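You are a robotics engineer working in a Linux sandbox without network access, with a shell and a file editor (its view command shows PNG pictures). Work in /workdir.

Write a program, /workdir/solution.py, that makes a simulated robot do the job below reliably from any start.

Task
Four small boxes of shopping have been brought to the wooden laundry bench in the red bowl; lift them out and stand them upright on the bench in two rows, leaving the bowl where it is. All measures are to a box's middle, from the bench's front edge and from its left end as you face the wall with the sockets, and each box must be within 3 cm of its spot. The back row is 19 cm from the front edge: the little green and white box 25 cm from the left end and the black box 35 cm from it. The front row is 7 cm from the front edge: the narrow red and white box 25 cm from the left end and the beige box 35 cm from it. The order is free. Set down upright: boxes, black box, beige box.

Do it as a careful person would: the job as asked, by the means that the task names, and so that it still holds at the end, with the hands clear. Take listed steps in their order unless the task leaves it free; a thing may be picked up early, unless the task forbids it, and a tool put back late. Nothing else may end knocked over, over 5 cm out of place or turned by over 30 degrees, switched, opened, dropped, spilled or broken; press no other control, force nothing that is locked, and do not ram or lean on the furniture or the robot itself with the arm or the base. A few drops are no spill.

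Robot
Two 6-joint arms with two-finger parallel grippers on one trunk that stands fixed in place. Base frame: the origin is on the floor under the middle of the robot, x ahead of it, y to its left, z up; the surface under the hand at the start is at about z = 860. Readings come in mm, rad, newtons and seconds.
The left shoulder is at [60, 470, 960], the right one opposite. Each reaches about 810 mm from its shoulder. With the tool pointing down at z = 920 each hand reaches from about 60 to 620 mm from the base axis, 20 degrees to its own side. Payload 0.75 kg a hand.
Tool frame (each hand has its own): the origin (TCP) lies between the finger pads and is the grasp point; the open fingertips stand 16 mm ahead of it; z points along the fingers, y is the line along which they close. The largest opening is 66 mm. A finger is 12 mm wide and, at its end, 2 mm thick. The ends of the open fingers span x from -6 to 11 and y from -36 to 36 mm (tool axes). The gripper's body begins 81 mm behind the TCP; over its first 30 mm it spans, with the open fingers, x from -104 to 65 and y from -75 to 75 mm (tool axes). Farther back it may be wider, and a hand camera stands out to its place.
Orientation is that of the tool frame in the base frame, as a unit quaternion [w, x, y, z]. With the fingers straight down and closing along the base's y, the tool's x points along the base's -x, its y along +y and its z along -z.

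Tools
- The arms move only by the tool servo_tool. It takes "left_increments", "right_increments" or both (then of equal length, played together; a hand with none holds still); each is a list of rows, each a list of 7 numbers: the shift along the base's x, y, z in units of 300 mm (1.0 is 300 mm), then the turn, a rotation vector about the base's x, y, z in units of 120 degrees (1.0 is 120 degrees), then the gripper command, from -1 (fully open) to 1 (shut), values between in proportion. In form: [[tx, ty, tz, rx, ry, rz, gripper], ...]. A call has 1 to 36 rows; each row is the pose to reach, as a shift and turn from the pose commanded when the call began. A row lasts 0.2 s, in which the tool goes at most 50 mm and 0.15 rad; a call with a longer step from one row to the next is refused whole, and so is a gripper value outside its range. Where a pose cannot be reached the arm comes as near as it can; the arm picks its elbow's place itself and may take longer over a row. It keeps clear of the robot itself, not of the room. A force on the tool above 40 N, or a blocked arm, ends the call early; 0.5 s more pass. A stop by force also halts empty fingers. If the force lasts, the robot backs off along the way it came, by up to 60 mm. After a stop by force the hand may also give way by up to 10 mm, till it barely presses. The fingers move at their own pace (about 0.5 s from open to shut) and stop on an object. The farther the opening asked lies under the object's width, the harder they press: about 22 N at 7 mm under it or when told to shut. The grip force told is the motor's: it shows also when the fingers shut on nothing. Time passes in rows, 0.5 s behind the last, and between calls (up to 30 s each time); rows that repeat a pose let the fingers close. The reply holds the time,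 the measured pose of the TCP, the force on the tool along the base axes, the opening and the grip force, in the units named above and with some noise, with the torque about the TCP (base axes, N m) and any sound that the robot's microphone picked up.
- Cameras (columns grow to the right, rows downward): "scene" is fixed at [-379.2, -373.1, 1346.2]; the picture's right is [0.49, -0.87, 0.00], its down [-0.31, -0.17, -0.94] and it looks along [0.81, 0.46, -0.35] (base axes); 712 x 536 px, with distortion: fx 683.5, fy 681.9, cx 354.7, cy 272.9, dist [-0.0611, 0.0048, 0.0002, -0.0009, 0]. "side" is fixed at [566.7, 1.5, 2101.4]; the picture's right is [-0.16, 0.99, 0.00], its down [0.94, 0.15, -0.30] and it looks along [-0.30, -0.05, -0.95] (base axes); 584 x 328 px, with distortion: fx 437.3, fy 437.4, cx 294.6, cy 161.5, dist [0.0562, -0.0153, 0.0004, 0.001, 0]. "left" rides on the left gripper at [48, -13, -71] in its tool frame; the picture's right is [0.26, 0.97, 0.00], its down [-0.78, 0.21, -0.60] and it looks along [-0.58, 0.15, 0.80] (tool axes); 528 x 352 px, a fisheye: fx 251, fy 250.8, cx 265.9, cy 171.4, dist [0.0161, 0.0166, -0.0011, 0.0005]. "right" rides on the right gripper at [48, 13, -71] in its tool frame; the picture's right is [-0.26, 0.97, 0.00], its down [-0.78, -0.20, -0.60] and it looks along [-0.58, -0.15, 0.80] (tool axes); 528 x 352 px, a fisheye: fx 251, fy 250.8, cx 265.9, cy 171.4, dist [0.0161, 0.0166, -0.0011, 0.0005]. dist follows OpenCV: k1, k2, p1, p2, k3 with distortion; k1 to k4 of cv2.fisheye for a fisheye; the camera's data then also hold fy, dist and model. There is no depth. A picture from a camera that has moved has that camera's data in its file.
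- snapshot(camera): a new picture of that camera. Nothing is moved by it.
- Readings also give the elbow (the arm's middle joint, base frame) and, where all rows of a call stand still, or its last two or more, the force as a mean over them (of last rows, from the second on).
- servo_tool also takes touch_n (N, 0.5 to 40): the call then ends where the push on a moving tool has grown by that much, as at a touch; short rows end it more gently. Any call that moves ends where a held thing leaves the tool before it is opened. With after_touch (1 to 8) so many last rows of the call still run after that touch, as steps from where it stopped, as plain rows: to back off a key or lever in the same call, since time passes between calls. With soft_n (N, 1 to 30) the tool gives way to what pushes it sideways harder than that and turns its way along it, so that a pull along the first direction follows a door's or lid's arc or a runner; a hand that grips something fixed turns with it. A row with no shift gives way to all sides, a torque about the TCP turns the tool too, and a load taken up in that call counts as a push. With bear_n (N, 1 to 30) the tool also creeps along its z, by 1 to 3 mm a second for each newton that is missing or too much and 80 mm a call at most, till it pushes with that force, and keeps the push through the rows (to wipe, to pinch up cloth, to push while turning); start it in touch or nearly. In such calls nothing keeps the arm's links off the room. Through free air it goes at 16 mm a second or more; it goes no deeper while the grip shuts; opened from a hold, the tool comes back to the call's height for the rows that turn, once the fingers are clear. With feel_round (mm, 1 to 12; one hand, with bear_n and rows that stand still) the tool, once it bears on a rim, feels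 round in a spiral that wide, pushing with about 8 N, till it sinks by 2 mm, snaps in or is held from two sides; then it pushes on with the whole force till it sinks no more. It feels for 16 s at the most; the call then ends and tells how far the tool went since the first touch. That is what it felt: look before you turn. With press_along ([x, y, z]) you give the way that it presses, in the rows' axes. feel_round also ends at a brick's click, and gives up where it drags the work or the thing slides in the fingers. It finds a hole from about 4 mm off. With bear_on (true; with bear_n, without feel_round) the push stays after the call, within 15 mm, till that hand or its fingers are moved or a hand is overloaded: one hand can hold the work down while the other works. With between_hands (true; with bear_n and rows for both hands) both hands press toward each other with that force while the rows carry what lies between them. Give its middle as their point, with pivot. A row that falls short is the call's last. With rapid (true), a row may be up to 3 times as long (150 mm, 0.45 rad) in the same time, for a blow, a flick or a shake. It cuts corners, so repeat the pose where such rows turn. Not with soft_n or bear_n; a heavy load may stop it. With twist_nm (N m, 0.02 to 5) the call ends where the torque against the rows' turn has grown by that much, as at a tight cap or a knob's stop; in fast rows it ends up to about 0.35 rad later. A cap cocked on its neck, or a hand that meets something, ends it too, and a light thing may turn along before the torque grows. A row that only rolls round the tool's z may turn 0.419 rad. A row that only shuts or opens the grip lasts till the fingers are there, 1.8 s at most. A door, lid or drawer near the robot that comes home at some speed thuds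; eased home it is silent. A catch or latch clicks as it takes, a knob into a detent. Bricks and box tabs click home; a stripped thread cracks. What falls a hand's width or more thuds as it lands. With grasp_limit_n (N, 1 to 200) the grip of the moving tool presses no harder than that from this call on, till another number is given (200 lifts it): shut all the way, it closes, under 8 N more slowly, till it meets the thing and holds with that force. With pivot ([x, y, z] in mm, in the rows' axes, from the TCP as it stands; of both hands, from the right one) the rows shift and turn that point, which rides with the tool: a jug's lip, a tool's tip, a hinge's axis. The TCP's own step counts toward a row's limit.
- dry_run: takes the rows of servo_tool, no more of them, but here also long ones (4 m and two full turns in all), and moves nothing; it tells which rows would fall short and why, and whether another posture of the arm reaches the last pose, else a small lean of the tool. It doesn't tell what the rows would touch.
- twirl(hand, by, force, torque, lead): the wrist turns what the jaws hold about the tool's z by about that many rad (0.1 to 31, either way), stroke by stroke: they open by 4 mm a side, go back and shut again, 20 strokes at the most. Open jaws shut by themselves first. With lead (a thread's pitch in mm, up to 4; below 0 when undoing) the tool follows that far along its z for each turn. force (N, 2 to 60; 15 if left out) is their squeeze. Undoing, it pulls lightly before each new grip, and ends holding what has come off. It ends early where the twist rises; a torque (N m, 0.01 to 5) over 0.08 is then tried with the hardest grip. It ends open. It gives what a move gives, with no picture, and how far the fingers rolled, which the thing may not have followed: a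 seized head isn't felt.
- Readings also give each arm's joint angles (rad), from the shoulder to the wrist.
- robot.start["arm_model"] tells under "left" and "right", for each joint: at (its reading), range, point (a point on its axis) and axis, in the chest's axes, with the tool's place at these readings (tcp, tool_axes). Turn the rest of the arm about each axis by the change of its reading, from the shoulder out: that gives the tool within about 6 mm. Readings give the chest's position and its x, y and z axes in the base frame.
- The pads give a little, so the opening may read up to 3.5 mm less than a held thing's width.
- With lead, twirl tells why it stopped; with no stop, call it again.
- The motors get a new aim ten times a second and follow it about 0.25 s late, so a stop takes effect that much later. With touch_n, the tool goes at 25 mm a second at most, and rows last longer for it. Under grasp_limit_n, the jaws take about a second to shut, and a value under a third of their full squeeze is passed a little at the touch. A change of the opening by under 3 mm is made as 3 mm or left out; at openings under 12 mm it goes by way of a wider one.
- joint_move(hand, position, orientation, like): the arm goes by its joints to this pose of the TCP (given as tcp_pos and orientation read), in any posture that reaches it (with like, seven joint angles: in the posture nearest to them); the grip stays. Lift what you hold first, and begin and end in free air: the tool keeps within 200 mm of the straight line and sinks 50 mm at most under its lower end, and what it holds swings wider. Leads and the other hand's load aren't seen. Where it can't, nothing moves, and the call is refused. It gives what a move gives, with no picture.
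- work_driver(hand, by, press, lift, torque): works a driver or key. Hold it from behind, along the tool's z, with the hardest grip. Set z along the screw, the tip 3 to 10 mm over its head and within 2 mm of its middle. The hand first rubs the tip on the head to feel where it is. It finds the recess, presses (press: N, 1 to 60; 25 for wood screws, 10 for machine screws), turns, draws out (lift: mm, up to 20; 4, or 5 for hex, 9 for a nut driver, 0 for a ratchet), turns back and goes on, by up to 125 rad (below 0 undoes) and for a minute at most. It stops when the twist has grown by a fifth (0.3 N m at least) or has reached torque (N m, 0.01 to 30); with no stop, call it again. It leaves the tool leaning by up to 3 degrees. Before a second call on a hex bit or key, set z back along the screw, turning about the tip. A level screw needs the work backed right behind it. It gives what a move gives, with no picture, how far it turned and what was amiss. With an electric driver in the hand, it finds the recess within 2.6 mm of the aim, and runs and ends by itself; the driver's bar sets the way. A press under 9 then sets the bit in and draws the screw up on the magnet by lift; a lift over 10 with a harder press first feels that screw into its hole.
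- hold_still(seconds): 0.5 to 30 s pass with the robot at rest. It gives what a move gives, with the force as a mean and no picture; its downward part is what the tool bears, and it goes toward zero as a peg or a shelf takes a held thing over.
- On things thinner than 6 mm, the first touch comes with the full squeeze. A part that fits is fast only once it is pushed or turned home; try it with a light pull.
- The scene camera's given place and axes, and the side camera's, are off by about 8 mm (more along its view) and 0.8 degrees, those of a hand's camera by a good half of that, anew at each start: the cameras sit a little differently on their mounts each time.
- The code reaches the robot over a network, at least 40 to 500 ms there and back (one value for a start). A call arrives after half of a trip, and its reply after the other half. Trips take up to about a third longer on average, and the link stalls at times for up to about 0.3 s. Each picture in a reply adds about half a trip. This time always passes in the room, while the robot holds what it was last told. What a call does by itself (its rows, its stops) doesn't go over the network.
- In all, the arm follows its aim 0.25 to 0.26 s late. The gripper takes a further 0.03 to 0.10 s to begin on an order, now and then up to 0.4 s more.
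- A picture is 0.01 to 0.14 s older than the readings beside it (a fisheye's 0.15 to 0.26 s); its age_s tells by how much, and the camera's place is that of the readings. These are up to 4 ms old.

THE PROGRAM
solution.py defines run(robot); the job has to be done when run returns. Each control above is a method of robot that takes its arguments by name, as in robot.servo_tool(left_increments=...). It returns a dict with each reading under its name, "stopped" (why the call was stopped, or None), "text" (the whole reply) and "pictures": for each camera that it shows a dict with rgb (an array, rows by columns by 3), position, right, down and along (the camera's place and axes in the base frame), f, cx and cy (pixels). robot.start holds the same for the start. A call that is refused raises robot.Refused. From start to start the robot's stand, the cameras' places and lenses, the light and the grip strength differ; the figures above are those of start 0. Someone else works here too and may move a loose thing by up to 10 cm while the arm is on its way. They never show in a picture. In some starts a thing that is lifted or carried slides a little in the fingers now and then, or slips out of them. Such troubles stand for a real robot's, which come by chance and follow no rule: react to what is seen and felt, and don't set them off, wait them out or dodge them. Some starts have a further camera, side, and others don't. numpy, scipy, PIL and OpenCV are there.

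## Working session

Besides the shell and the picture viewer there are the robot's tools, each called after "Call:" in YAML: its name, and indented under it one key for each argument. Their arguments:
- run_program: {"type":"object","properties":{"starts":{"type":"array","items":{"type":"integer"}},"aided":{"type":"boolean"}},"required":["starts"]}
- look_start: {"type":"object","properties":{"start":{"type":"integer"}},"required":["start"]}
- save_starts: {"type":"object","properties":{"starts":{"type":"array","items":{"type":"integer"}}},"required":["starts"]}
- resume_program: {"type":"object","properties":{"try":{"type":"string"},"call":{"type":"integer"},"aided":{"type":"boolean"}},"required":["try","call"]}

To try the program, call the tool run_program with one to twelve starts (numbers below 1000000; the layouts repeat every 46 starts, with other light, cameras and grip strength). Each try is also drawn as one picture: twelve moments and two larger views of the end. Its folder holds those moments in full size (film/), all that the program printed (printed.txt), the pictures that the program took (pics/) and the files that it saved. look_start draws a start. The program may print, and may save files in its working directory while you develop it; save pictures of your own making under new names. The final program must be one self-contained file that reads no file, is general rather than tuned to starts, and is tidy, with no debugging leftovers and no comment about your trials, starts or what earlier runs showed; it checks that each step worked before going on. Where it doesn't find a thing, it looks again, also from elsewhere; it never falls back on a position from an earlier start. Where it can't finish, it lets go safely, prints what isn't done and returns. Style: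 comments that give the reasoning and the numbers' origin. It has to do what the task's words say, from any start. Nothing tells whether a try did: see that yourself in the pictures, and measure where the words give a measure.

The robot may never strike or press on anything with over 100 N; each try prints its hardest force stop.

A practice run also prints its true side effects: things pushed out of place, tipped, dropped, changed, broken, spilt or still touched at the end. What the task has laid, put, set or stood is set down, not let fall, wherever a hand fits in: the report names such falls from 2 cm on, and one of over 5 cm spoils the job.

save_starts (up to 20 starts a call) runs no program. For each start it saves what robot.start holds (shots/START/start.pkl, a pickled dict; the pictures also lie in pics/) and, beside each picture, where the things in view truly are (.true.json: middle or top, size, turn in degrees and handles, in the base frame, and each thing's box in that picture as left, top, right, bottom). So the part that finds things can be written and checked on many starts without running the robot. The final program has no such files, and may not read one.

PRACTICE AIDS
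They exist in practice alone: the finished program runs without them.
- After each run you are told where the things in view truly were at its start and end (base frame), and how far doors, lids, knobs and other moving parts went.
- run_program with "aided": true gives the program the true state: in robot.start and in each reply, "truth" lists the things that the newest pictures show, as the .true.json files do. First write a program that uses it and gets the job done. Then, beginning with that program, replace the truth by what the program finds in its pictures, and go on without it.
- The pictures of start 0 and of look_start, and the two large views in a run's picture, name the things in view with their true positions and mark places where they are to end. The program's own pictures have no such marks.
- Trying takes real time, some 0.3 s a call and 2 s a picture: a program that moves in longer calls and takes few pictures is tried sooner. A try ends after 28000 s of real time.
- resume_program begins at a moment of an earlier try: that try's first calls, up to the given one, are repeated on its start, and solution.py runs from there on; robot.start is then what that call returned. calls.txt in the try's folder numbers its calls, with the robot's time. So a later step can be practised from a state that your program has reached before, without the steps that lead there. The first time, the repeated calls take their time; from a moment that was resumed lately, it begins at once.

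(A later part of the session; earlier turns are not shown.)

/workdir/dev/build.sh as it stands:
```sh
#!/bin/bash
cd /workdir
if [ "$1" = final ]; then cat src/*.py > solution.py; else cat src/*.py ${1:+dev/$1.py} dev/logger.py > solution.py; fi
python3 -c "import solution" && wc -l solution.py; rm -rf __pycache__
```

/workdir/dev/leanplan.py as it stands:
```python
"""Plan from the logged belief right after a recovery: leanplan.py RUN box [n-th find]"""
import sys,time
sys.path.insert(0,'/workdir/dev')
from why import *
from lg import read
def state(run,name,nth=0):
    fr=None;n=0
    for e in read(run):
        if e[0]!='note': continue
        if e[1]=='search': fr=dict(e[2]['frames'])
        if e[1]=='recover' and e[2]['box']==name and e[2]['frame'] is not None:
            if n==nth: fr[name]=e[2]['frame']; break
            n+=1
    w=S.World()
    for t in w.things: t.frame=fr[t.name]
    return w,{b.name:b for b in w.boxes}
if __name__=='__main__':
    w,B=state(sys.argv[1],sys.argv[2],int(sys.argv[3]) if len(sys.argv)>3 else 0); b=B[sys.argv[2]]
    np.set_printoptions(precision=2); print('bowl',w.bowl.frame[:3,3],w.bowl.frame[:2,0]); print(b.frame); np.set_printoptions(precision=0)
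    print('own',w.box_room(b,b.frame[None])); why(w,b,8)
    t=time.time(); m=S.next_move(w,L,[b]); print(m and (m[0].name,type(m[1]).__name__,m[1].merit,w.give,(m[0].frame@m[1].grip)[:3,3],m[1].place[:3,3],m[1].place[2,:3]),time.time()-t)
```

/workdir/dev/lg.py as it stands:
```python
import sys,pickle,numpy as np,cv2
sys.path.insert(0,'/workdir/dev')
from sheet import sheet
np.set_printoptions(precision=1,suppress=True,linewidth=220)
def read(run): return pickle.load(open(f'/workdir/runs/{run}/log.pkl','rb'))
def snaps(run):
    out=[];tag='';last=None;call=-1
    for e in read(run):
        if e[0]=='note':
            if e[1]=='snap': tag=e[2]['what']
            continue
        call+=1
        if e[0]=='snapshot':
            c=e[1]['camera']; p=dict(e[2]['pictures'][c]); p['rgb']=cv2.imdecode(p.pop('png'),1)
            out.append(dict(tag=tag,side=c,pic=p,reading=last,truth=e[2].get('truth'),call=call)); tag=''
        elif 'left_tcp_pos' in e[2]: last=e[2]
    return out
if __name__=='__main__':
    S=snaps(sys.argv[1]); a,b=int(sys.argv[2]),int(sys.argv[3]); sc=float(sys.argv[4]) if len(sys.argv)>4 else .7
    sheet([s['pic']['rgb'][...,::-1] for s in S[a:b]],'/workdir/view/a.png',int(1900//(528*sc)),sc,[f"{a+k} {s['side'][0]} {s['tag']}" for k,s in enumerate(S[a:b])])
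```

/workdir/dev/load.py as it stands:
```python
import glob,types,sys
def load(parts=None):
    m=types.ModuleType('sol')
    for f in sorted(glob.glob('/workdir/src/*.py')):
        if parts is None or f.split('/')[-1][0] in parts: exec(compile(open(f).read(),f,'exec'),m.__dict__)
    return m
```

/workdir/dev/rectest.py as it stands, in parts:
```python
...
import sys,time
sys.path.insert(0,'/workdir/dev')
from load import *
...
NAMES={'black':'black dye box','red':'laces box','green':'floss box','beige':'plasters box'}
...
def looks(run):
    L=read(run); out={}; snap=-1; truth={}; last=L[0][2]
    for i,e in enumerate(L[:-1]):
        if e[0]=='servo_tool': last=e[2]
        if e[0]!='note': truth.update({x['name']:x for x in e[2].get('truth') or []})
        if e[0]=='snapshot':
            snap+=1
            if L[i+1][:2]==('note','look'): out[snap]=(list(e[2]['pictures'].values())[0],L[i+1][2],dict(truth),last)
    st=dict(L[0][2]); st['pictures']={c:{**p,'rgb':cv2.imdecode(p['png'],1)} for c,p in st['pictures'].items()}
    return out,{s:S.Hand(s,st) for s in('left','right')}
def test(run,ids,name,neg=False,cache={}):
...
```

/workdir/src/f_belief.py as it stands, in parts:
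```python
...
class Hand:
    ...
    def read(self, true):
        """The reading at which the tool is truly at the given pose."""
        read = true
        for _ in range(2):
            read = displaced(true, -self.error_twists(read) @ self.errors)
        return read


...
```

```bash
cd /workdir; export OMP_NUM_THREADS=1; cat > dev/negtest.py <<'EOF'
"""False finds: every logged search of the runs, with the true place left out."""
import sys
sys.path.insert(0,'/workdir/dev')
from rectest import *
def searches(run):
    snap=-1; ids=[]; out=[]
    for e in read(run):
        if e[0]=='snapshot': snap+=1
        if e[0]=='note' and e[1]=='search':
            n=len(e[2]['cameras']); out.append((list(range(snap-n+1,snap+1)),e[2]['box']))
    return out
rng=np.random.default_rng(0)
for run in sys.argv[2:]:
    s=searches(run)
    for k in sorted(rng.permutation(len(s))[:int(sys.argv[1])]):
        try: test(run,s[k][0],str(rng.choice(list(NAMES))),True)
        except Exception as x: print(run,s[k],'ERR',repr(x)[:80])
EOF
(python3 dev/negtest.py 5 030_start64 030_start66 030_start67 029_start58 > /tmp/a.txt 2>&1) & (python3 dev/negtest.py 5 030_start69 029_start59 029_start60 029_start61 > /tmp/b.txt 2>&1); wait; cat /tmp/a.txt /tmp/b.txt | cut -c1-190
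```

```text
Still running in the background as job /tmp/bash_jobs.1000/891fe91ad06d (pid 8860).
```

```bash
cat /tmp/a.txt /tmp/b.txt | cut -c1-190
```

```text
030_start64 [24, 25, 26] green NEG not found  [n123 q0.45 m12 e355 up[0.67, -0.48, 0.56] r47] [n15 q0.65 m4 e144 up[-1.0, 0.07, 0.01] r4] 6s
030_start64 [49, 50, 51] green NEG not found  [n9 q0.67 m3 e197 up[-1.0, -0.01, 0.0] r0] [n5 q0.85 m3 e200 up[-1.0, -0.0, -0.0] r0] 4s
030_start64 [52, 53, 54] red NEG not found  [n143 q0.40 m8 e529 up[0.08, -0.12, 0.99] r7] [n136 q0.39 m5 e513 up[0.28, 0.18, 0.94] r17] 95s
030_start64 [99, 100, 101] green NEG not found  [n83 q0.48 m10 e398 up[-0.97, 0.24, -0.03] r13] [n5 q0.74 m2 e149 up[-1.0, -0.0, 0.02] r1] 6s
030_start64 [108, 109, 110] beige NEG not found  [n64 q0.58 m15 e94 up[-0.99, -0.0, -0.13] r8] [n54 q0.57 m12 e150 up[-0.33, 0.41, 0.85] r30] 16s
030_start66 [26, 27, 28] black NEG not found  [n28 q0.35 m0 e168 up[0.52, -0.0, 0.86] r28] [n17 q0.35 m0 e182 up[0.0, 0.48, 0.88] r27] 19s
030_start66 [50, 51, 52] green NEG not found  [n13 q0.79 m6 e141 up[-1.0, -0.01, -0.03] r3] [n16 q0.69 m5 e122 up[-1.0, -0.01, 0.04] r3] 6s
030_start66 [53, 54, 55] green NEG not found  [n87 q0.47 m10 e252 up[-0.99, 0.14, -0.04] r8] [n92 q0.38 m2 e249 up[-0.99, 0.07, -0.09] r6] 5s
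030_start66 [68, 69, 70] beige NEG not found  [n83 q0.57 m18 e343 up[-0.7, 0.71, 0.1] r39] [n91 q0.50 m14 e120 up[-0.05, 1.0, -0.02] r6] 21s
030_start66 [71, 72, 73] green NEG not found  [n42 q0.53 m8 e301 up[-0.99, 0.03, 0.11] r6] [n85 q0.39 m4 e263 up[-0.99, -0.06, 0.09] r7] 6s
030_start67 [20, 21, 22] red NEG not found  [n68 q0.41 m4 e263 up[-0.28, 0.95, 0.16] r18] [n15 q0.56 m3 e371 up[0.0, -0.64, 0.77] r35] 94s
030_start67 [64, 65, 66] red NEG not found  [n43 q0.52 m7 e291 up[0.26, 0.97, 0.02] r13] [n30 q0.59 m7 e232 up[-1.0, 0.0, 0.0] r0] 97s
030_start67 [79, 80, 81] green NEG not found  [n9 q0.70 m3 e159 up[-1.0, -0.01, 0.09] r4] [n4 q1.01 m2 e162 up[-1.0, -0.0, 0.0] r0] 4s
030_start67 [82, 83, 84] green NEG not found  [n53 q0.40 m3 e283 up[-1.0, -0.07, -0.02] r4] [n37 q0.36 m0 e162 up[-1.0, -0.02, 0.01] r1] 4s
030_start67 [85, 86, 87] green NEG not found  [n24 q0.51 m4 e141 up[-1.0, 0.02, 0.02] r2] [n20 q0.54 m4 e153 up[-1.0, -0.0, 0.0] r0] 4s
029_start58 [16, 17, 18] red NEG not found  [n99 q0.40 m5 e129 up[-0.99, 0.08, -0.09] r7] [n21 q0.57 m5 e214 up[-0.0, 1.0, 0.0] r0] 92s
029_start58 [20, 21, 22] red NEG not found  [n31 q0.53 m6 e254 up[0.0, 1.0, 0.0] r0] [n139 q0.38 m4 e104 up[-0.99, -0.1, 0.1] r7] 99s
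029_start58 [24, 25, 26] beige NEG not found  [n64 q0.56 m13 e360 up[0.49, -0.09, 0.87] r26] [n59 q0.50 m9 e330 up[0.54, -0.09, 0.84] r30] 63s
030_start69 [32, 33, 34] green NEG not found  [n29 q0.42 m2 e170 up[-1.0, 0.0, 0.0] r0] [n22 q0.43 m2 e150 up[-1.0, 0.0, 0.0] r0] 5s
030_start69 [38, 39, 40] beige NEG not found  [n39 q0.84 m19 e241 up[-0.34, 0.42, 0.84] r31] [n64 q0.58 m15 e492 up[-0.34, 0.94, 0.04] r18] 16s
030_start69 [90, 91, 92] black NEG not found  [n72 q0.53 m13 e315 up[-0.34, -0.09, 0.94] r18] [n73 q0.48 m9 e307 up[-0.33, -0.04, 0.94] r18] 21s
030_start69 [112, 113, 114] beige NEG not found  [n91 q0.48 m12 e145 up[0.16, -0.26, 0.95] r20] [n18 q0.76 m7 e92 up[-0.99, -0.15, 0.03] r8] 50s
030_start69 [160, 161, 162] green NEG not found  [n36 q0.50 m5 e170 up[-1.0, -0.0, 0.0] r0] [n57 q0.31 m-2 e141 up[-1.0, -0.0, 0.0] r0] 5s
029_start59 [23, 24, 25] black NEG not found  [n122 q0.41 m8 e250 up[-0.96, 0.28, -0.09] r15] [n21 q0.27 m-2 e186 up[0.52, -0.0, 0.86] r28] 26s
029_start59 [26, 27, 28] black NEG not found  [n39 q0.66 m12 e259 up[-1.0, -0.0, 0.0] r0] [n24 q0.69 m8 e194 up[-0.36, 0.47, 0.81] r34] 23s
029_start59 [29, 30, 31] red NEG not found  [n9 q0.92 m5 e130 up[-0.01, -0.1, 1.0] r6] [n26 q0.48 m3 e89 up[0.02, -0.49, 0.87] r26] 101s
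029_start59 [39, 40, 41] beige NEG not found  [n60 q0.62 m16 e341 up[-0.39, 0.92, 0.05] r20] [n66 q0.59 m16 e363 up[-0.38, 0.92, 0.04] r20] 33s
029_start59 [43, 44, 45] red NEG not found  [n30 q0.75 m12 e226 up[-1.0, -0.0, 0.0] r0] [n26 q0.75 m11 e425 up[-0.48, -0.18, 0.86] r27] 112s
029_start60 [44, 45, 46] beige NEG not found  [n62 q0.42 m4 e330 up[0.49, -0.04, 0.87] r26] [n28 q0.46 m3 e352 up[-0.6, 0.03, 0.8] r32] 61s
029_start61 [9, 10, 11] beige NEG not found  [n49 q0.57 m11 e321 up[-0.59, 0.15, 0.79] r36] [n61 q0.51 m10 e346 up[-0.57, 0.21, 0.8] r32] 61s
029_start61 [14, 15, 16] beige NEG not found  [n48 q0.47 m6 e115 up[-1.0, -0.03, 0.05] r3] [n67 q0.43 m5 e348 up[-0.51, 0.27, 0.82] r31] 70s
029_start61 [18, 19, 20] black NEG not found  [n49 q0.62 m13 e349 up[-0.21, 0.53, 0.82] r33] [n93 q0.48 m12 e431 up[-0.14, 0.03, 0.99] r8] 20s
```

```bash
cd /workdir; dev/build.sh dropper3
```

```text
1767 solution.py
```

Call:
run_program:
  starts: [70,71,72,73,74,75]
  aided: true

```text
start 70: the program ran to its end; ended at 1621 s after 585 calls; force stops 0; side effects: floss box tipped; floss box was dropped, not set down; floss box was let fall 21 cm into its place; picture: runs/031_start70/film.png
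truly, at the start (base frame, mm): laces box middle [315.0, -160.0, 924.0], turned -90.0 degrees; laundry bench top [441.0, -570.0, 860.0], turned -90.0 degrees; floss box middle [405.0, -160.0, 899.0], turned -90.0 degrees; black dye box middle [405.0, -250.0, 914.0], turned -90.0 degrees; plasters box middle [315.0, -250.0, 914.0], turned -90.0 degrees; washing up bowl middle [360.0, -250.0, 935.0], turned 0.0 degrees; rechargeable battery middle [580.0, -480.0, 885.0], turned -90.0 degrees; toothbrush middle [620.0, -243.0, 869.0], turned 180.0 degrees; comb middle [520.0, -30.0, 862.0], turned -90.0 degrees; ultraviolet steriliser start button middle [707.0, -240.0, 900.0], slid to -0.0 (shut 0.0, open 3.0); folded glasses middle [570.0, 190.0, 881.0], turned -90.0 degrees; battery charger contact lid middle [755.0, -420.0, 930.0], turned to -0.0 degrees (shut 0.0, open 160.0); handkerchief middle [554.0, -615.0, 861.0], its own corners [[469.0, -526.0, 862.0], [465.0, -689.0, 862.0], [629.0, -699.0, 861.0], [634.0, -534.0, 862.0]], 100% lying open; wristwatch middle [620.0, 20.0, 865.0], turned -90.0 degrees; battery charger middle [751.0, -420.0, 896.0], turned -90.0 degrees; laundry bench left top drawer middle [399.0, 25.0, 659.0], slid to 0.0 (shut 0.0, open 390.0)
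truly, at the end (base frame, mm): laces box middle [271.0, 77.0, 920.0], turned -90.0 degrees; laundry bench top [441.0, -570.0, 860.0], turned -90.0 degrees; floss box middle [357.0, -151.0, 876.0], turned -95.0 degrees; black dye box middle [394.0, -30.0, 910.0], turned -90.0 degrees; plasters box middle [271.0, -29.0, 910.0], turned -90.0 degrees; washing up bowl middle [353.0, -242.0, 935.0], turned -3.0 degrees; comb middle [520.0, -30.0, 862.0], turned -90.0 degrees; rechargeable battery middle [565.0, -440.0, 885.0], turned -90.0 degrees; folded glasses middle [570.0, 190.0, 881.0], turned -90.0 degrees; rechargeable battery middle [580.0, -400.0, 885.0], turned -90.0 degrees; rechargeable battery middle [580.0, -480.0, 885.0], turned -90.0 degrees; laundry bench left top drawer middle [399.0, 25.0, 659.0], slid to 0.0 (shut 0.0, open 390.0); wristwatch middle [620.0, 20.0, 865.0], turned -90.0 degrees; handkerchief middle [554.0, -615.0, 861.0], its own corners [[469.0, -526.0, 862.0], [465.0, -689.0, 862.0], [629.0, -699.0, 861.0], [634.0, -534.0, 862.0]], 100% lying open; toothbrush middle [620.0, -243.0, 869.0], turned 180.0 degrees; electric toothbrush head middle [675.0, -675.0, 1065.0], turned to -0.0 degrees (shut 0.0, open 360.0)
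truly, parts that move: ultraviolet steriliser start button slides from 0 (shut) to 3 (open) mm: -0 at the start, -0 to -0 on the way, -0 at the end; battery charger contact lid turns from 0 (shut) to 160 (open) degrees: -0 at the start, -0 to -0 on the way, -0 at the end; laundry bench left top drawer slides from 0 (shut) to 390 (open) mm: 0 at the start, 0 to 0 on the way, 0 at the end; ultrasonic cleaner start button slides from 0 (shut) to 3 (open) mm: -0 at the start, -0 to -0 on the way, -0 at the end; bathroom door handle turns from 0 (shut) to 40 (open) degrees: -0 at the start, -0 to -0 on the way, -0 at the end; door latch bolt slides from 0 (shut) to 9 (open) mm: -0 at the start, -0 to -0 on the way, -0 at the end; bathroom door turns from 0 (shut) to 100 (open) degrees: 92 at the start, 92 to 92 on the way, 92 at the end; ultraviolet steriliser lid turns from 0 (shut) to 100 (open) degrees: -0 at the start, -0 to -0 on the way, -0 at the end
merit 14 t 130.6
Trying again: test drop at [ 397. -146. 1111.].
move beige Transfer right from [ 312. -249.  914.] up [0. 0. 1.] to [268. -28. 910.] up [0. 0. 1.] merit 19 t 198.6
move red Transfer right from [ 270. -167.  926.] up [-0.01  0.48  0.88] to [267.  72. 920.] up [0. 0. 1.] merit 8 t 272.3
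move red Transfer left from [266.  64. 920.] up [0. 0. 1.] to [266.  80. 920.] up [0. 0. 1.] merit 20 t 374.8
move red Transfer left from [263.  78. 920.] up [ 0. -0.  1.] to [272. 220. 920.] up [0. 0. 1.] merit 22 t 440.7
move red Transfer left from [272. 219. 920.] up [0. 0. 1.] to [267.  80. 920.] up [0. 0. 1.] merit 22 t 508.6
move red Transfer left from [268.  78. 920.] up [-0.  0.  1.] to [421. 190. 920.] up [0. 0. 1.] merit 22 t 569.8
move red Transfer left from [426. 189. 920.] up [-0.  0.  1.] to [267.  80. 920.] up [0. 0. 1.] merit 22 t 634.8
move red Transfer left from [263.  79. 920.] up [-0.  0.  1.] to [241. 250. 920.] up [0. 0. 1.] merit 22 t 704.4
move red Transfer left from [248. 249. 920.] up [0. 0. 1.] to [267.  80. 920.] up [0. 0. 1.] merit 22 t 773.7
move red Transfer left from [272.  79. 920.] up [0. 0. 1.] to [422. 190. 920.] up [0. 0. 1.] merit 22 t 835.4
move red Transfer left from [430. 189. 920.] up [0. 0. 1.] to [267.  80. 920.] up [0. 0. 1.] merit 22 t 897.7
move red Transfer left from [273.  76. 920.] up [0. 0. 1.] to [392. 190. 920.] up [0. 0. 1.] merit 22 t 960.2
move red Transfer left from [394. 189. 920.] up [0. 0. 1.] to [267.  79. 920.] up [0. 0. 1.] merit 22 t 1030.5
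move red Transfer left from [266.  78. 920.] up [0. 0. 1.] to [392. 280. 920.] up [0. 0. 1.] merit 22 t 1092.7
move red Transfer left from [393. 279. 920.] up [0. 0. 1.] to [267.  79. 920.] up [0. 0. 1.] merit 22 t 1155.5
move red Transfer left from [266.  77. 920.] up [ 0. -0.  1.] to [272. 219. 920.] up [0. 0. 1.] merit 22 t 1218.6
move red Transfer left from [274. 217. 920.] up [ 0. -0.  1.] to [267.  79. 920.] up [0. 0. 1.] merit 22 t 1289.2
move red Transfer left from [267.  77. 920.] up [0. 0. 1.] to [362. 219. 920.] up [0. 0. 1.] merit 22 t 1353.3
move red Transfer left from [361. 219. 920.] up [0. 0. 1.] to [267.  79. 920.] up [0. 0. 1.] merit 22 t 1419.7
move red Transfer left from [267.  78. 920.] up [ 0. -0.  1.] to [392. 249. 920.] up [0. 0. 1.] merit 22 t 1490.3
move red Transfer left from [390. 249. 920.] up [ 0. -0.  1.] to [267.  79. 920.] up [0. 0. 1.] merit 22 t 1556.0
Not done (too many tries). Not on its spot: the green box, the beige box.

start 71: the program ran to its end; ended at 557 s after 243 calls; force stops 0; side effects: none; picture: runs/031_start71/film.png
truly, at the start (base frame, mm): laces box middle [315.0, -60.0, 924.0], turned -90.0 degrees; floss box middle [405.0, -60.0, 899.0], turned -90.0 degrees; black dye box middle [405.0, -150.0, 914.0], turned -90.0 degrees; plasters box middle [315.0, -150.0, 914.0], turned -90.0 degrees; washing up bowl middle [360.0, -150.0, 935.0], turned 0.0 degrees; comb middle [520.0, 70.0, 862.0], turned -90.0 degrees; folded glasses middle [570.0, 290.0, 881.0], turned -90.0 degrees; toothbrush middle [620.0, -142.0, 869.0], turned -180.0 degrees; wristwatch middle [620.0, 120.0, 865.0], turned -90.0 degrees; rechargeable battery middle [580.0, -300.0, 885.0], turned -90.0 degrees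; rechargeable battery middle [565.0, -340.0, 885.0], turned -90.0 degrees
truly, at the end (base frame, mm): laces box middle [272.0, 183.0, 920.0], turned 180.0 degrees; laundry bench top [441.0, -470.0, 860.0], turned -90.0 degrees; floss box middle [391.0, 177.0, 895.0], turned 90.0 degrees; black dye box middle [392.0, 80.0, 910.0], turned -90.0 degrees; plasters box middle [272.0, 73.0, 910.0], turned -90.0 degrees; washing up bowl middle [360.0, -150.0, 935.0], turned 0.0 degrees; comb middle [520.0, 70.0, 862.0], turned -90.0 degrees; rechargeable battery middle [565.0, -340.0, 885.0], turned -90.0 degrees; rechargeable battery middle [580.0, -380.0, 885.0], turned -90.0 degrees; handkerchief middle [554.0, -515.0, 861.0], its own corners [[469.0, -426.0, 862.0], [465.0, -589.0, 862.0], [629.0, -599.0, 861.0], [634.0, -434.0, 862.0]], 100% lying open; rechargeable battery middle [580.0, -300.0, 885.0], turned -90.0 degrees; folded glasses middle [570.0, 290.0, 881.0], turned -90.0 degrees; electric toothbrush head middle [676.0, -575.0, 1065.0], turned to -0.0 degrees (shut 0.0, open 360.0); wristwatch middle [620.0, 120.0, 865.0], turned -90.0 degrees; electric toothbrush middle [685.0, -575.0, 965.0], turned -90.0 degrees; ultrasonic cleaner start button middle [712.0, 200.0, 915.0], slid to -0.0 (shut 0.0, open 3.0)
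truly, parts that move: bathroom door handle turns from 0 (shut) to 40 (open) degrees: -0 at the start, -0 to -0 on the way, -0 at the end; bathroom door turns from 0 (shut) to 100 (open) degrees: 92 at the start, 92 to 92 on the way, 92 at the end; ultraviolet steriliser start button slides from 0 (shut) to 3 (open) mm: -0 at the start, -0 to -0 on the way, -0 at the end; battery charger contact lid turns from 0 (shut) to 160 (open) degrees: -0 at the start, -0 to -0 on the way, -0 at the end; ultraviolet steriliser lid turns from 0 (shut) to 100 (open) degrees: -0 at the start, -0 to -0 on the way, -0 at the end; ultrasonic cleaner start button slides from 0 (shut) to 3 (open) mm: -0 at the start, -0 to -0 on the way, -0 at the end; ultrasonic cleaner lid turns from 0 (shut) to 100 (open) degrees: -0 at the start, -0 to -0 on the way, -0 at the end; electric toothbrush head turns from 0 (shut) to 360 (open) degrees: -0 at the start, -0 to -0 on the way, -0 at the end
move black Transfer right from [ 407. -148.  914.] up [0. 0. 1.] to [247. 123. 910.] up [0. 0. 1.] merit 12 t 44.0
move black Transfer left from [250. 123. 910.] up [-0. -0.  1.] to [391.  80. 910.] up [0. 0. 1.] merit 22 t 24.2
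move black Transfer left from [243. 124. 910.] up [-0.  0.  1.] to [390.  80. 910.] up [0. 0. 1.] merit 22 t 152.3
move red Transfer right from [315. -61. 924.] up [0. 0. 1.] to [275. 111. 920.] up [0. 0. 1.] merit 19 t 120.4
move red Transfer left from [273. 110. 920.] up [-0. -0.  1.] to [270. 180. 920.] up [0. 0. 1.] merit 21 t 226.6
move green Transfer right from [403. -60. 899.] up [0. 0. 1.] to [245. 110. 895.] up [0. 0. 1.] merit 7 t 279.1
move green Transfer left from [247. 110. 895.] up [0. 0. 1.] to [390. 180. 895.] up [0. 0. 1.] merit 7 t 325.9
move beige Transfer right from [ 313. -150.  914.] up [0. 0. 1.] to [245.  95. 910.] up [0. 0. 1.] merit 13 t 395.3
move beige Transfer left from [244.  94. 910.] up [0. 0. 1.] to [270.  80. 910.] up [0. 0. 1.] merit 15 t 450.8
All four boxes stand on their spots.

start 72: the program ran to its end; ended at 651 s after 261 calls; force stops 0; side effects: none; picture: runs/031_start72/film.png
truly, at the start (base frame, mm): laces box middle [315.0, -110.0, 924.0], turned -90.0 degrees; floss box middle [405.0, -110.0, 899.0], turned -90.0 degrees; black dye box middle [405.0, -200.0, 914.0], turned -90.0 degrees; plasters box middle [315.0, -200.0, 914.0], turned -90.0 degrees; washing up bowl middle [360.0, -200.0, 935.0], turned 0.0 degrees; mouth guard middle [530.0, -170.0, 865.0], turned -90.0 degrees; comb middle [520.0, 20.0, 862.0], turned -90.0 degrees; toothbrush middle [620.0, -192.0, 869.0], turned -180.0 degrees; folded glasses middle [570.0, 240.0, 881.0], turned -90.0 degrees; wristwatch middle [620.0, 70.0, 865.0], turned -90.0 degrees
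truly, at the end (base frame, mm): laces box middle [273.0, 128.0, 920.0], turned 178.0 degrees; laundry bench top [441.0, -520.0, 860.0], turned -90.0 degrees; floss box middle [392.0, 129.0, 895.0], turned 91.0 degrees; black dye box middle [393.0, 31.0, 910.0], turned -91.0 degrees; plasters box middle [276.0, 28.0, 910.0], turned 0.0 degrees; washing up bowl middle [360.0, -200.0, 935.0], turned 0.0 degrees; rechargeable battery middle [565.0, -390.0, 885.0], turned -90.0 degrees; comb middle [520.0, 20.0, 862.0], turned -90.0 degrees; rechargeable battery middle [580.0, -430.0, 885.0], turned -90.0 degrees; rechargeable battery middle [580.0, -350.0, 885.0], turned -90.0 degrees; handkerchief middle [554.0, -565.0, 861.0], its own corners [[469.0, -476.0, 862.0], [465.0, -639.0, 862.0], [629.0, -649.0, 861.0], [634.0, -484.0, 862.0]], 100% lying open; folded glasses middle [570.0, 240.0, 881.0], turned -90.0 degrees; wristwatch middle [620.0, 70.0, 865.0], turned -90.0 degrees; mouth guard middle [530.0, -170.0, 865.0], turned -90.0 degrees; electric toothbrush head middle [676.0, -625.0, 1065.0], turned to -0.0 degrees (shut 0.0, open 360.0)
truly, parts that move: bathroom door handle turns from 0 (shut) to 40 (open) degrees: -0 at the start, -0 to -0 on the way, -0 at the end; bathroom door turns from 0 (shut) to 100 (open) degrees: 92 at the start, 92 to 92 on the way, 92 at the end; ultraviolet steriliser start button slides from 0 (shut) to 3 (open) mm: -0 at the start, -0 to -0 on the way, -0 at the end; battery charger contact lid turns from 0 (shut) to 160 (open) degrees: -0 at the start, -0 to -0 on the way, -0 at the end; ultraviolet steriliser lid turns from 0 (shut) to 100 (open) degrees: -0 at the start, -0 to -0 on the way, -0 at the end; electric toothbrush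 head turns from 0 (shut) to 360 (open) degrees: -0 at the start, -0 to -0 on the way, -0 at the end; ultrasonic cleaner start button slides from 0 (shut) to 3 (open) mm: -0 at the start, -0 to -0 on the way, -0 at the end; ultrasonic cleaner lid turns from 0 (shut) to 100 (open) degrees: -0 at the start, -0 to -0 on the way, -0 at the end
move black Transfer right from [ 404. -196.  914.] up [0. 0. 1.] to [245.  62. 910.] up [0. 0. 1.] merit 14 t 43.3
move black Transfer left from [246.  60. 910.] up [0. 0. 1.] to [389.  33. 910.] up [0. 0. 1.] merit 22 t 25.9
move red Transfer right from [ 317. -110.  924.] up [0. 0. 1.] to [264.  48. 920.] up [0. 0. 1.] merit 21 t 125.4
Trying again: test drop at [ 313. -107. 1108.].
move red Transfer right from [ 268. -136.  929.] up [-0.33  0.59  0.74] to [273. 131. 920.] up [0. 0. 1.] merit 17 t 239.2
move green Transfer right from [ 405. -110.  899.] up [0. 0. 1.] to [248.   1. 895.] up [0. 0. 1.] merit 9 t 322.4
move green Transfer left from [250.  -1. 895.] up [ 0. -0.  1.] to [394. 129. 895.] up [0. 0. 1.] merit 9 t 353.5
move beige Transfer right from [ 315. -199.  914.] up [0. 0. 1.] to [274.  31. 910.] up [0. 0. 1.] merit 12 t 411.3
Trying again: test drop at [ 290.  -70. 1132.].
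move beige Tipping right from [ 268. -155.  879.] up [-1.  0. -0.] to [ 317. -165.  899.] up [-0. -1. -0.] merit 22 t 500.9
move beige Transfer right from [ 301. -162.  899.] up [0. 1. 0.] to [279.  31. 910.] up [0. 0. 1.] merit 1 t 555.9
All four boxes stand on their spots.

start 73: the program ran to its end; ended at 437 s after 142 calls; force stops 0; side effects: floss box tipped; floss box was dropped, not set down; floss box was let fall 18 cm into its place; picture: runs/031_start73/film.png
truly, at the start (base frame, mm): laces box middle [315.0, -160.0, 924.0], turned -90.0 degrees; laundry bench top [441.0, -570.0, 860.0], turned -90.0 degrees; floss box middle [405.0, -160.0, 899.0], turned -90.0 degrees; black dye box middle [405.0, -250.0, 914.0], turned -90.0 degrees; plasters box middle [315.0, -250.0, 914.0], turned -90.0 degrees; washing up bowl middle [360.0, -250.0, 935.0], turned 0.0 degrees; comb middle [520.0, -30.0, 862.0], turned -90.0 degrees; folded glasses middle [570.0, 190.0, 881.0], turned -90.0 degrees; rechargeable battery middle [580.0, -400.0, 885.0], turned -90.0 degrees; wristwatch middle [620.0, 20.0, 865.0], turned -90.0 degrees; toothbrush middle [620.0, -242.0, 869.0], turned -180.0 degrees; laundry bench left top drawer middle [399.0, 25.0, 659.0], slid to 0.0 (shut 0.0, open 390.0)
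truly, at the end (base frame, mm): laces box middle [271.0, 71.0, 920.0], turned -180.0 degrees; floss box middle [327.0, -57.0, 885.0], turned 80.0 degrees; black dye box middle [389.0, -28.0, 910.0], turned -91.0 degrees; plasters box middle [315.0, -250.0, 914.0], turned -90.0 degrees; washing up bowl middle [360.0, -250.0, 935.0], turned 0.0 degrees; bathroom door handle middle [240.0, 659.0, 1009.0], turned to -0.0 degrees (shut 0.0, open 40.0); door latch bolt middle [145.0, 656.0, 1009.0], slid to -0.0 (shut 0.0, open 9.0); rechargeable battery middle [580.0, -400.0, 885.0], turned -90.0 degrees; rechargeable battery middle [565.0, -440.0, 885.0], turned -90.0 degrees; bathroom door middle [559.0, 670.0, 1032.0], turned to 92.0 degrees (shut 0.0, open 100.0); rechargeable battery middle [580.0, -480.0, 885.0], turned -90.0 degrees; toothbrush middle [620.0, -242.0, 869.0], turned -180.0 degrees; folded glasses middle [570.0, 190.0, 881.0], turned -90.0 degrees; comb middle [520.0, -30.0, 862.0], turned -90.0 degrees; sponge middle [642.0, 271.0, 876.0]; handkerchief middle [554.0, -615.0, 861.0], its own corners [[469.0, -526.0, 862.0], [465.0, -689.0, 862.0], [629.0, -699.0, 861.0], [634.0, -534.0, 862.0]], 100% lying open
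truly, parts that move: laundry bench left top drawer slides from 0 (shut) to 390 (open) mm: 0 at the start, 0 to 0 on the way, 0 at the end; bathroom door handle turns from 0 (shut) to 40 (open) degrees: -0 at the start, -0 to -0 on the way, -0 at the end; door latch bolt slides from 0 (shut) to 9 (open) mm: -0 at the start, -0 to -0 on the way, -0 at the end; bathroom door turns from 0 (shut) to 100 (open) degrees: 92 at the start, 92 to 92 on the way, 92 at the end; ultraviolet steriliser start button slides from 0 (shut) to 3 (open) mm: -0 at the start, -0 to -0 on the way, -0 at the end; battery charger contact lid turns from 0 (shut) to 160 (open) degrees: -0 at the start, -0 to -0 on the way, -0 at the end; ultraviolet steriliser lid turns from 0 (shut) to 100 (open) degrees: -0 at the start, -0 to -0 on the way, -0 at the end; ultrasonic cleaner start button slides from 0 (shut) to 3 (open) mm: -0 at the start, -0 to -0 on the way, -0 at the end
move black Transfer right from [ 408. -249.  914.] up [0. 0. 1.] to [392. -27. 910.] up [0. 0. 1.] merit 10 t 42.8
move red Transfer right from [ 316. -162.  924.] up [0. 0. 1.] to [274.  72. 920.] up [0. 0. 1.] merit 10 t 90.1
Trying again: test drop at [ 314. -162. 1110.].
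move red Transfer right from [ 273. -177.  926.] up [-0.01  0.51  0.86] to [272.  74. 920.] up [0. 0. 1.] merit -4 t 133.9
move green Transfer right from [ 405. -160.  899.] up [0. 0. 1.] to [247. -37. 895.] up [0. 0. 1.] merit 7 t 214.1
Trying again: test drop at [ 251.  -38. 1096.].
Not done (what is left was not found, or has no safe grip). Not on its spot: the green box, the beige box.

start 74: the program ran to its end; ended at 821 s after 266 calls; force stops 0; side effects: plasters box tipped; plasters box is still touched; laces box was dropped, not set down; laces box was let fall 12 cm into its place; picture: runs/031_start74/film.png
truly, at the start (base frame, mm): laces box middle [315.0, -60.0, 924.0], turned -90.0 degrees; laundry bench top [441.0, -470.0, 860.0], turned -90.0 degrees; floss box middle [405.0, -60.0, 899.0], turned -90.0 degrees; black dye box middle [405.0, -150.0, 914.0], turned -90.0 degrees; plasters box middle [315.0, -150.0, 914.0], turned -90.0 degrees; washing up bowl middle [360.0, -150.0, 935.0], turned 0.0 degrees; folded glasses middle [570.0, 290.0, 881.0], turned -90.0 degrees; comb middle [520.0, 70.0, 862.0], turned -90.0 degrees; wristwatch middle [620.0, 120.0, 865.0], turned -90.0 degrees; sponge middle [643.0, 371.0, 876.0]; ultrasonic cleaner start button middle [712.0, 200.0, 915.0], slid to -0.0 (shut 0.0, open 3.0); toothbrush middle [620.0, -143.0, 869.0], turned 180.0 degrees; rechargeable battery middle [580.0, -300.0, 885.0], turned -90.0 degrees; laundry bench left top drawer middle [399.0, 125.0, 659.0], slid to 0.0 (shut 0.0, open 390.0); ultrasonic cleaner lid middle [788.0, 260.0, 986.0], turned to -0.0 degrees (shut 0.0, open 100.0)
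truly, at the end (base frame, mm): laces box middle [275.0, -66.0, 928.0], turned -90.0 degrees; laundry bench top [441.0, -470.0, 860.0], turned -90.0 degrees; floss box middle [392.0, 180.0, 895.0], turned -90.0 degrees; black dye box middle [392.0, 79.0, 910.0], turned -90.0 degrees; plasters box middle [272.0, 324.0, 954.0], turned -41.0 degrees; folded glasses middle [570.0, 290.0, 881.0], turned -90.0 degrees; washing up bowl middle [360.0, -150.0, 935.0], turned 0.0 degrees; rechargeable battery middle [565.0, -340.0, 885.0], turned -90.0 degrees; rechargeable battery middle [580.0, -380.0, 885.0], turned -90.0 degrees; handkerchief middle [554.0, -515.0, 861.0], its own corners [[469.0, -426.0, 862.0], [465.0, -589.0, 862.0], [629.0, -599.0, 861.0], [634.0, -434.0, 862.0]], 100% lying open; rechargeable battery middle [580.0, -300.0, 885.0], turned -90.0 degrees; comb middle [520.0, 70.0, 862.0], turned -90.0 degrees; sponge middle [643.0, 371.0, 876.0]; laundry bench left top drawer middle [399.0, 125.0, 659.0], slid to 0.0 (shut 0.0, open 390.0); electric toothbrush head middle [675.0, -575.0, 1065.0], turned to -0.0 degrees (shut 0.0, open 360.0); bathroom door handle middle [240.0, 759.0, 1009.0], turned to -0.0 degrees (shut 0.0, open 40.0)
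truly, parts that move: ultrasonic cleaner start button slides from 0 (shut) to 3 (open) mm: -0 at the start, -0 to -0 on the way, -0 at the end; laundry bench left top drawer slides from 0 (shut) to 390 (open) mm: 0 at the start, 0 to 0 on the way, 0 at the end; ultrasonic cleaner lid turns from 0 (shut) to 100 (open) degrees: -0 at the start, -0 to -0 on the way, -0 at the end; bathroom door handle turns from 0 (shut) to 40 (open) degrees: -0 at the start, -0 to -0 on the way, -0 at the end; bathroom door turns from 0 (shut) to 100 (open) degrees: 92 at the start, 92 to 92 on the way, 92 at the end; ultraviolet steriliser start button slides from 0 (shut) to 3 (open) mm: -0 at the start, -0 to -0 on the way, -0 at the end; battery charger contact lid turns from 0 (shut) to 160 (open) degrees: -0 at the start, -0 to -0 on the way, -0 at the end; electric toothbrush head turns from 0 (shut) to 360 (open) degrees: -0 at the start, -0 to -0 on the way, -0 at the end
80. 910.] up [0. 0. 1.] merit 22 t 26.6
move red Transfer right from [314. -61. 924.] up [0. 0. 1.] to [260. 111. 920.] up [0. 0. 1.] merit 19 t 126.5
Trying again: test drop at [ 312.  -59. 1103.].
move green Transfer right from [402. -59. 899.] up [0. 0. 1.] to [243. 140. 895.] up [0. 0. 1.] merit 13 t 244.8
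move green Transfer left from [241. 140. 895.] up [-0.  0.  1.] to [389. 180. 895.] up [0. 0. 1.] merit 20 t 206.1
move beige Transfer right from [ 312. -149.  914.] up [0. 0. 1.] to [244. 125. 910.] up [0. 0. 1.] merit 21 t 367.7
Trying again: test drop at [ 244.  124. 1078.].
move beige Tipping left from [232. 240. 875.] up [-1.  0. -0.] to [278. 221. 895.] up [-0.  1. -0.] merit 20 t 504.2
move beige Transfer left from [265. 227. 895.] up [0. 1. 0.] to [270.  80. 910.] up [0. 0. 1.] merit 14 t 588.6
move beige Transfer left from [272.  79. 910.] up [ 0.  0. -1.] to [276. 320. 895.] up [ 0. -1.  0.] merit 15 t 675.0
move beige Transfer left from [276. 324. 895.] up [ 0. -1. -0.] to [270.  81. 910.] up [0. 0. 1.] merit 1 t 762.4
Turning back with the beige box: there is no way on with the beige box.
Traceback (most recent call last):
  File "solution.py", line 1765, in run
    try: _run(_Rec(robot))
         ~~~~^^^^^^^^^^^^^
  File "solution.py", line 1696, in run
    job.work()
    ~~~~~~~~^^
  File "solution.py", line 1683, in work
    self.move(*move)
    ~~~~~~~~~^^^^^^^
  File "solution.py", line 1742, in g
    r=f(*a,**k)
  File "solution.py", line 1707, in _note_move
    return _move(self,box,tr)
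  File "solution.py", line 1648, in move
    self.deliver(arm, box, self.pinch(arm, box), self.world.bench.frame @ goal)
    ~~~~~~~~~~~~^^^^^^^^^^^^^^^^^^^^^^^^^^^^^^^^^^^^^^^^^^^^^^^^^^^^^^^^^^^^^^^
  File "solution.py", line 1610, in deliver
    held, place = self.carry_to(arm, box, held, place)
                  ~~~~~~~~~~~~~^^^^^^^^^^^^^^^^^^^^^^^
  File "solution.py", line 1570, in carry_to
    arm.follow(path[1:(high[-1] if leg else np.argmax(heights > heights.max() - 3)) + 1])
    ~~~~~~~~~~^^^^^^^^^^^^^^^^^^^^^^^^^^^^^^^^^^^^^^^^^^^^^^^^^^^^^^^^^^^^^^^^^^^^^^^^^^^
  File "solution.py", line 1341, in follow
    reads = displaced(np.array([self.read(tool) for tool in path]), fading * lead)
  File "solution.py", line 77, in displaced
    return pose(frame[..., :3, 3] + twist[..., :3], turn(twist[..., 3:]) @ frame[..., :3, :3])
                ~~~~~^^^^^^^^^^^^
IndexError: too many indices for array: array is 1-dimensional, but 2 were indexed

start 75: the program ran to its end; ended at 753 s after 300 calls; force stops 0; side effects: none; picture: runs/031_start75/film.png
truly, at the start (base frame, mm): laces box middle [315.0, -110.0, 924.0], turned -90.0 degrees; laundry bench top [441.0, -520.0, 860.0], turned -90.0 degrees; floss box middle [405.0, -110.0, 899.0], turned -90.0 degrees; black dye box middle [405.0, -200.0, 914.0], turned -90.0 degrees; plasters box middle [315.0, -200.0, 914.0], turned -90.0 degrees; washing up bowl middle [360.0, -200.0, 935.0], turned 0.0 degrees; rechargeable battery middle [580.0, -350.0, 885.0], turned -90.0 degrees; rechargeable battery middle [565.0, -390.0, 885.0], turned -90.0 degrees; toothbrush middle [620.0, -192.0, 869.0], turned -180.0 degrees; comb middle [520.0, 20.0, 862.0], turned -90.0 degrees; rechargeable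 battery middle [580.0, -430.0, 885.0], turned -90.0 degrees; ultraviolet steriliser start button middle [707.0, -190.0, 900.0], slid to -0.0 (shut 0.0, open 3.0); folded glasses middle [570.0, 240.0, 881.0], turned -90.0 degrees; wristwatch middle [620.0, 70.0, 865.0], turned -90.0 degrees; battery charger contact lid middle [755.0, -370.0, 930.0], turned to -0.0 degrees (shut 0.0, open 160.0); laundry bench left top drawer middle [399.0, 75.0, 659.0], slid to 0.0 (shut 0.0, open 390.0)
truly, at the end (base frame, mm): laces box middle [272.0, 130.0, 920.0], turned -180.0 degrees; laundry bench top [441.0, -520.0, 860.0], turned -90.0 degrees; floss box middle [394.0, 128.0, 895.0], turned 91.0 degrees; black dye box middle [390.0, 29.0, 910.0], turned -90.0 degrees; plasters box middle [274.0, 29.0, 910.0], turned -90.0 degrees; washing up bowl middle [360.0, -200.0, 935.0], turned 0.0 degrees; rechargeable battery middle [565.0, -390.0, 885.0], turned -90.0 degrees; rechargeable battery middle [580.0, -430.0, 885.0], turned -90.0 degrees; comb middle [520.0, 20.0, 862.0], turned -90.0 degrees; rechargeable battery middle [580.0, -350.0, 885.0], turned -90.0 degrees; handkerchief middle [554.0, -565.0, 861.0], its own corners [[469.0, -476.0, 862.0], [465.0, -639.0, 862.0], [629.0, -649.0, 861.0], [634.0, -484.0, 862.0]], 100% lying open; folded glasses middle [570.0, 240.0, 881.0], turned -90.0 degrees; electric toothbrush head middle [676.0, -625.0, 1065.0], turned to -0.0 degrees (shut 0.0, open 360.0); wristwatch middle [620.0, 70.0, 865.0], turned -90.0 degrees; toothbrush middle [620.0, -192.0, 869.0], turned -180.0 degrees
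truly, parts that move: ultraviolet steriliser start button slides from 0 (shut) to 3 (open) mm: -0 at the start, -0 to -0 on the way, -0 at the end; battery charger contact lid turns from 0 (shut) to 160 (open) degrees: -0 at the start, -0 to -0 on the way, -0 at the end; laundry bench left top drawer slides from 0 (shut) to 390 (open) mm: 0 at the start, 0 to 0 on the way, 0 at the end; bathroom door handle turns from 0 (shut) to 40 (open) degrees: -0 at the start, -0 to -0 on the way, -0 at the end; door latch bolt slides from 0 (shut) to 9 (open) mm: -0 at the start, -0 to -0 on the way, -0 at the end; bathroom door turns from 0 (shut) to 100 (open) degrees: 92 at the start, 92 to 92 on the way, 92 at the end; laundry bench middle top drawer slides from 0 (shut) to 390 (open) mm: 0 at the start, 0 to 0 on the way, 0 at the end; ultrasonic cleaner start button slides from 0 (shut) to 3 (open) mm: -0 at the start, -0 to -0 on the way, -0 at the end
move black Transfer right from [ 401. -194.  914.] up [0. 0. 1.] to [245.  62. 910.] up [0. 0. 1.] merit 14 t 47.6
Trying again: test drop at [ 373. -146. 1130.].
move black Transfer right from [ 361. -249.  899.] up [0. 1. 0.] to [273.  91. 895.] up [0. 1. 0.] merit 12 t 114.3
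move black Transfer left from [278.  87. 895.] up [ 0. -1. -0.] to [392.  26. 910.] up [0. 0. 1.] merit 3 t 222.3
move red Transfer right from [ 312. -108.  924.] up [0. 0. 1.] to [274. 128. 920.] up [0. 0. 1.] merit 20 t 207.6
Trying again: test drop at [ 269.  131. 1137.].
move red Transfer left from [397. 134. 885.] up [-1.  0.  0.] to [250. 179. 920.] up [0. 0. 1.] merit -4 t 359.6
move beige Tipping right from [ 269. -197.  879.] up [-1.  0. -0.] to [ 334. -198.  914.] up [-0.  0.  1.] merit 10 t 347.8
move red Transfer left from [244. 177. 920.] up [0. 0. 1.] to [274. 129. 920.] up [0. 0. 1.] merit 20 t 456.1
move green Transfer right from [ 403. -110.  899.] up [0. 0. 1.] to [278.  -1. 895.] up [0. 0. 1.] merit 7 t 526.4
move green Transfer left from [280.  -3. 895.] up [-0. -0.  1.] to [394. 129. 895.] up [0. 0. 1.] merit 8 t 577.9
move beige Transfer right from [ 319. -199.  914.] up [0. 0. 1.] to [273.  29. 910.] up [0. 0. 1.] merit 12 t 639.8
All four boxes stand on their spots.
```

```bash
cd /workdir; export OMP_NUM_THREADS=1; python3 dev/show.py 031_start74 txrH | cut -c1-170 | head -60; python3 dev/leanplan.py 031_start74 red
```

```text
[18] t=46 black right room 12 [ 401. -149.  927.] y90 l20 -> [246. 122. 923.] y90 l20
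[42] t=114 black left room 22 [247. 122. 923.] y-90 l15 -> [390.  80. 923.] y-90 l15
[67] t=167 red right room 21 [314. -61. 953.] y90 l25 -> [260. 111. 949.] y60 l25
   !! call 82 ['heard: thud']
   ** [82] ('test drop at [ 312.  -59. 1103.]',)
      recover red true [275.0, -66.0, 928.0] tilt 31 high [129.] err [-3.  1. -1.] up [ 0.  -0.5  0.9] votes [0.0, 0.61, 0.25]
[89] t=245 green right room 16 [402. -59. 908.] y90 l25 -> [243. 140. 904.] y75 l25
[113] t=323 green left room 22 [241. 140. 904.] y-105 l15 -> [389. 180. 904.] y-90 l15
[138] t=409 beige right room 22 [ 312. -149.  927.] y90 l25 -> [244. 125. 923.] y75 l25
   !! call 154 ['heard: thud']
   ** [154] ('test drop at [ 244.  124. 1078.]',)
      recover beige true [233.0, 239.0, 875.0] tilt 90 high [30.] err [-1.  1.  0.] up [-1.  0. -0.] votes [0.31, 0.42, 0.0]
[163] t=504 beige left room 22 [264. 227. 913.] y158 l10 -> [313. 207. 860.] y158 l80
      recover beige true [266.0, 226.0, 895.0] tilt 90 high [70.] err [-1.  1.  0.] up [0. 1. 0.] votes [0.0, 0.0, 0.0]
[193] t=589 beige left room 22 [257. 209. 901.] y67 l40 -> [270.  85. 930.] y90 l-50
  #62 hand w28.2 change [-0.6  0.1 -0.2  0.1 -0.1  0.1] tilt 88 err [-2.  4.  0.] truetilt 88
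  #63 hand w28.2 change [ 2.7  0.2 -0.8 -0.1  0.5  0.3] tilt 1 err [-3.  2. -0.] truetilt 178
      recover beige true [273.0, 78.0, 910.0] tilt 180 high [100.] err [-1.  1. -0.] up [ 0.  0. -1.] votes [0.66, 0.0, 0.0]
[222] t=675 beige left room 22 [272.  79. 923.] y-90 l50 -> [276. 307. 895.] y-90 l-40
  #72 hand w28.2 change [-0.3  0.2 -0.9  0.  -0.3  0.2] tilt 2 err [-2. -1.  0.] truetilt 179
  #73 hand w28.2 change [-2.2 -0.1  0.4 -0.1 -0.4  0. ] tilt 89 err [-1. -0. -4.] truetilt 92
      recover beige true [277.0, 321.0, 895.0] tilt 90 high [70.] err [-1.  3. -0.] up [ 0. -1. -0.] votes [0.74, 0.0, 0.0]
[251] t=762 beige left room 22 [276. 344. 901.] y89 l-40 -> [270.  86. 930.] y-90 l50
  #82 hand w28.2 change [ 1.6  0.7 -3.2  0.2  1.5  0.5] tilt 90 err [-1.  2.  2.] truetilt 89
   ** [265] ('there is no way on with the beige box',)
  #83 hand w28.2 change [ 1.7  0.7 -3.2  0.2  1.9  0.5] tilt 90 err [-1.  2.  2.] truetilt 89
end t=820 calls 266 pictures 84
bowl [ 356.58 -148.1   860.  ] [1. 0.]
[[ -0.01  -0.87  -0.49 272.2 ]
 [  1.    -0.    -0.02 -64.95]
 [  0.01  -0.49   0.87 926.63]
 [  0.     0.     0.     1.  ]]
own [8.]
    right [25. -3.] [252. -66. 963.] y1 z [-3.  0. -9.] slack 70 -inf
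    right [16. -3.] [252. -66. 963.] y1 z [-5.  0. -9.] slack 58 -inf
    right [31. -4.] [252. -66. 963.] y-179 z [ -2.   0. -10.] slack 83 -inf
    right [26. -5.] [252. -66. 963.] y-179 z [-3.  0. -9.] slack 70 -inf
    right [25. -5.] [252. -66. 963.] y1 z [ -2.   0. -10.] slack 83 -inf
    right [34. -5.] [252. -66. 963.] y-179 z [ -0.   0. -10.] slack 97 -inf
    right [23. -5.] [258. -65. 952.] y-179 z [ -0.   0. -10.] slack 98 -inf
    right [17. -6.] [252. -66. 963.] y-179 z [-5.  0. -9.] slack 58 -inf
('red', 'Transfer', np.float64(6.5486201701069335), 16, array([258., -65., 952.]), array([268., 180., 920.]), array([0., 0., 1.])) 61.77120757102966
```

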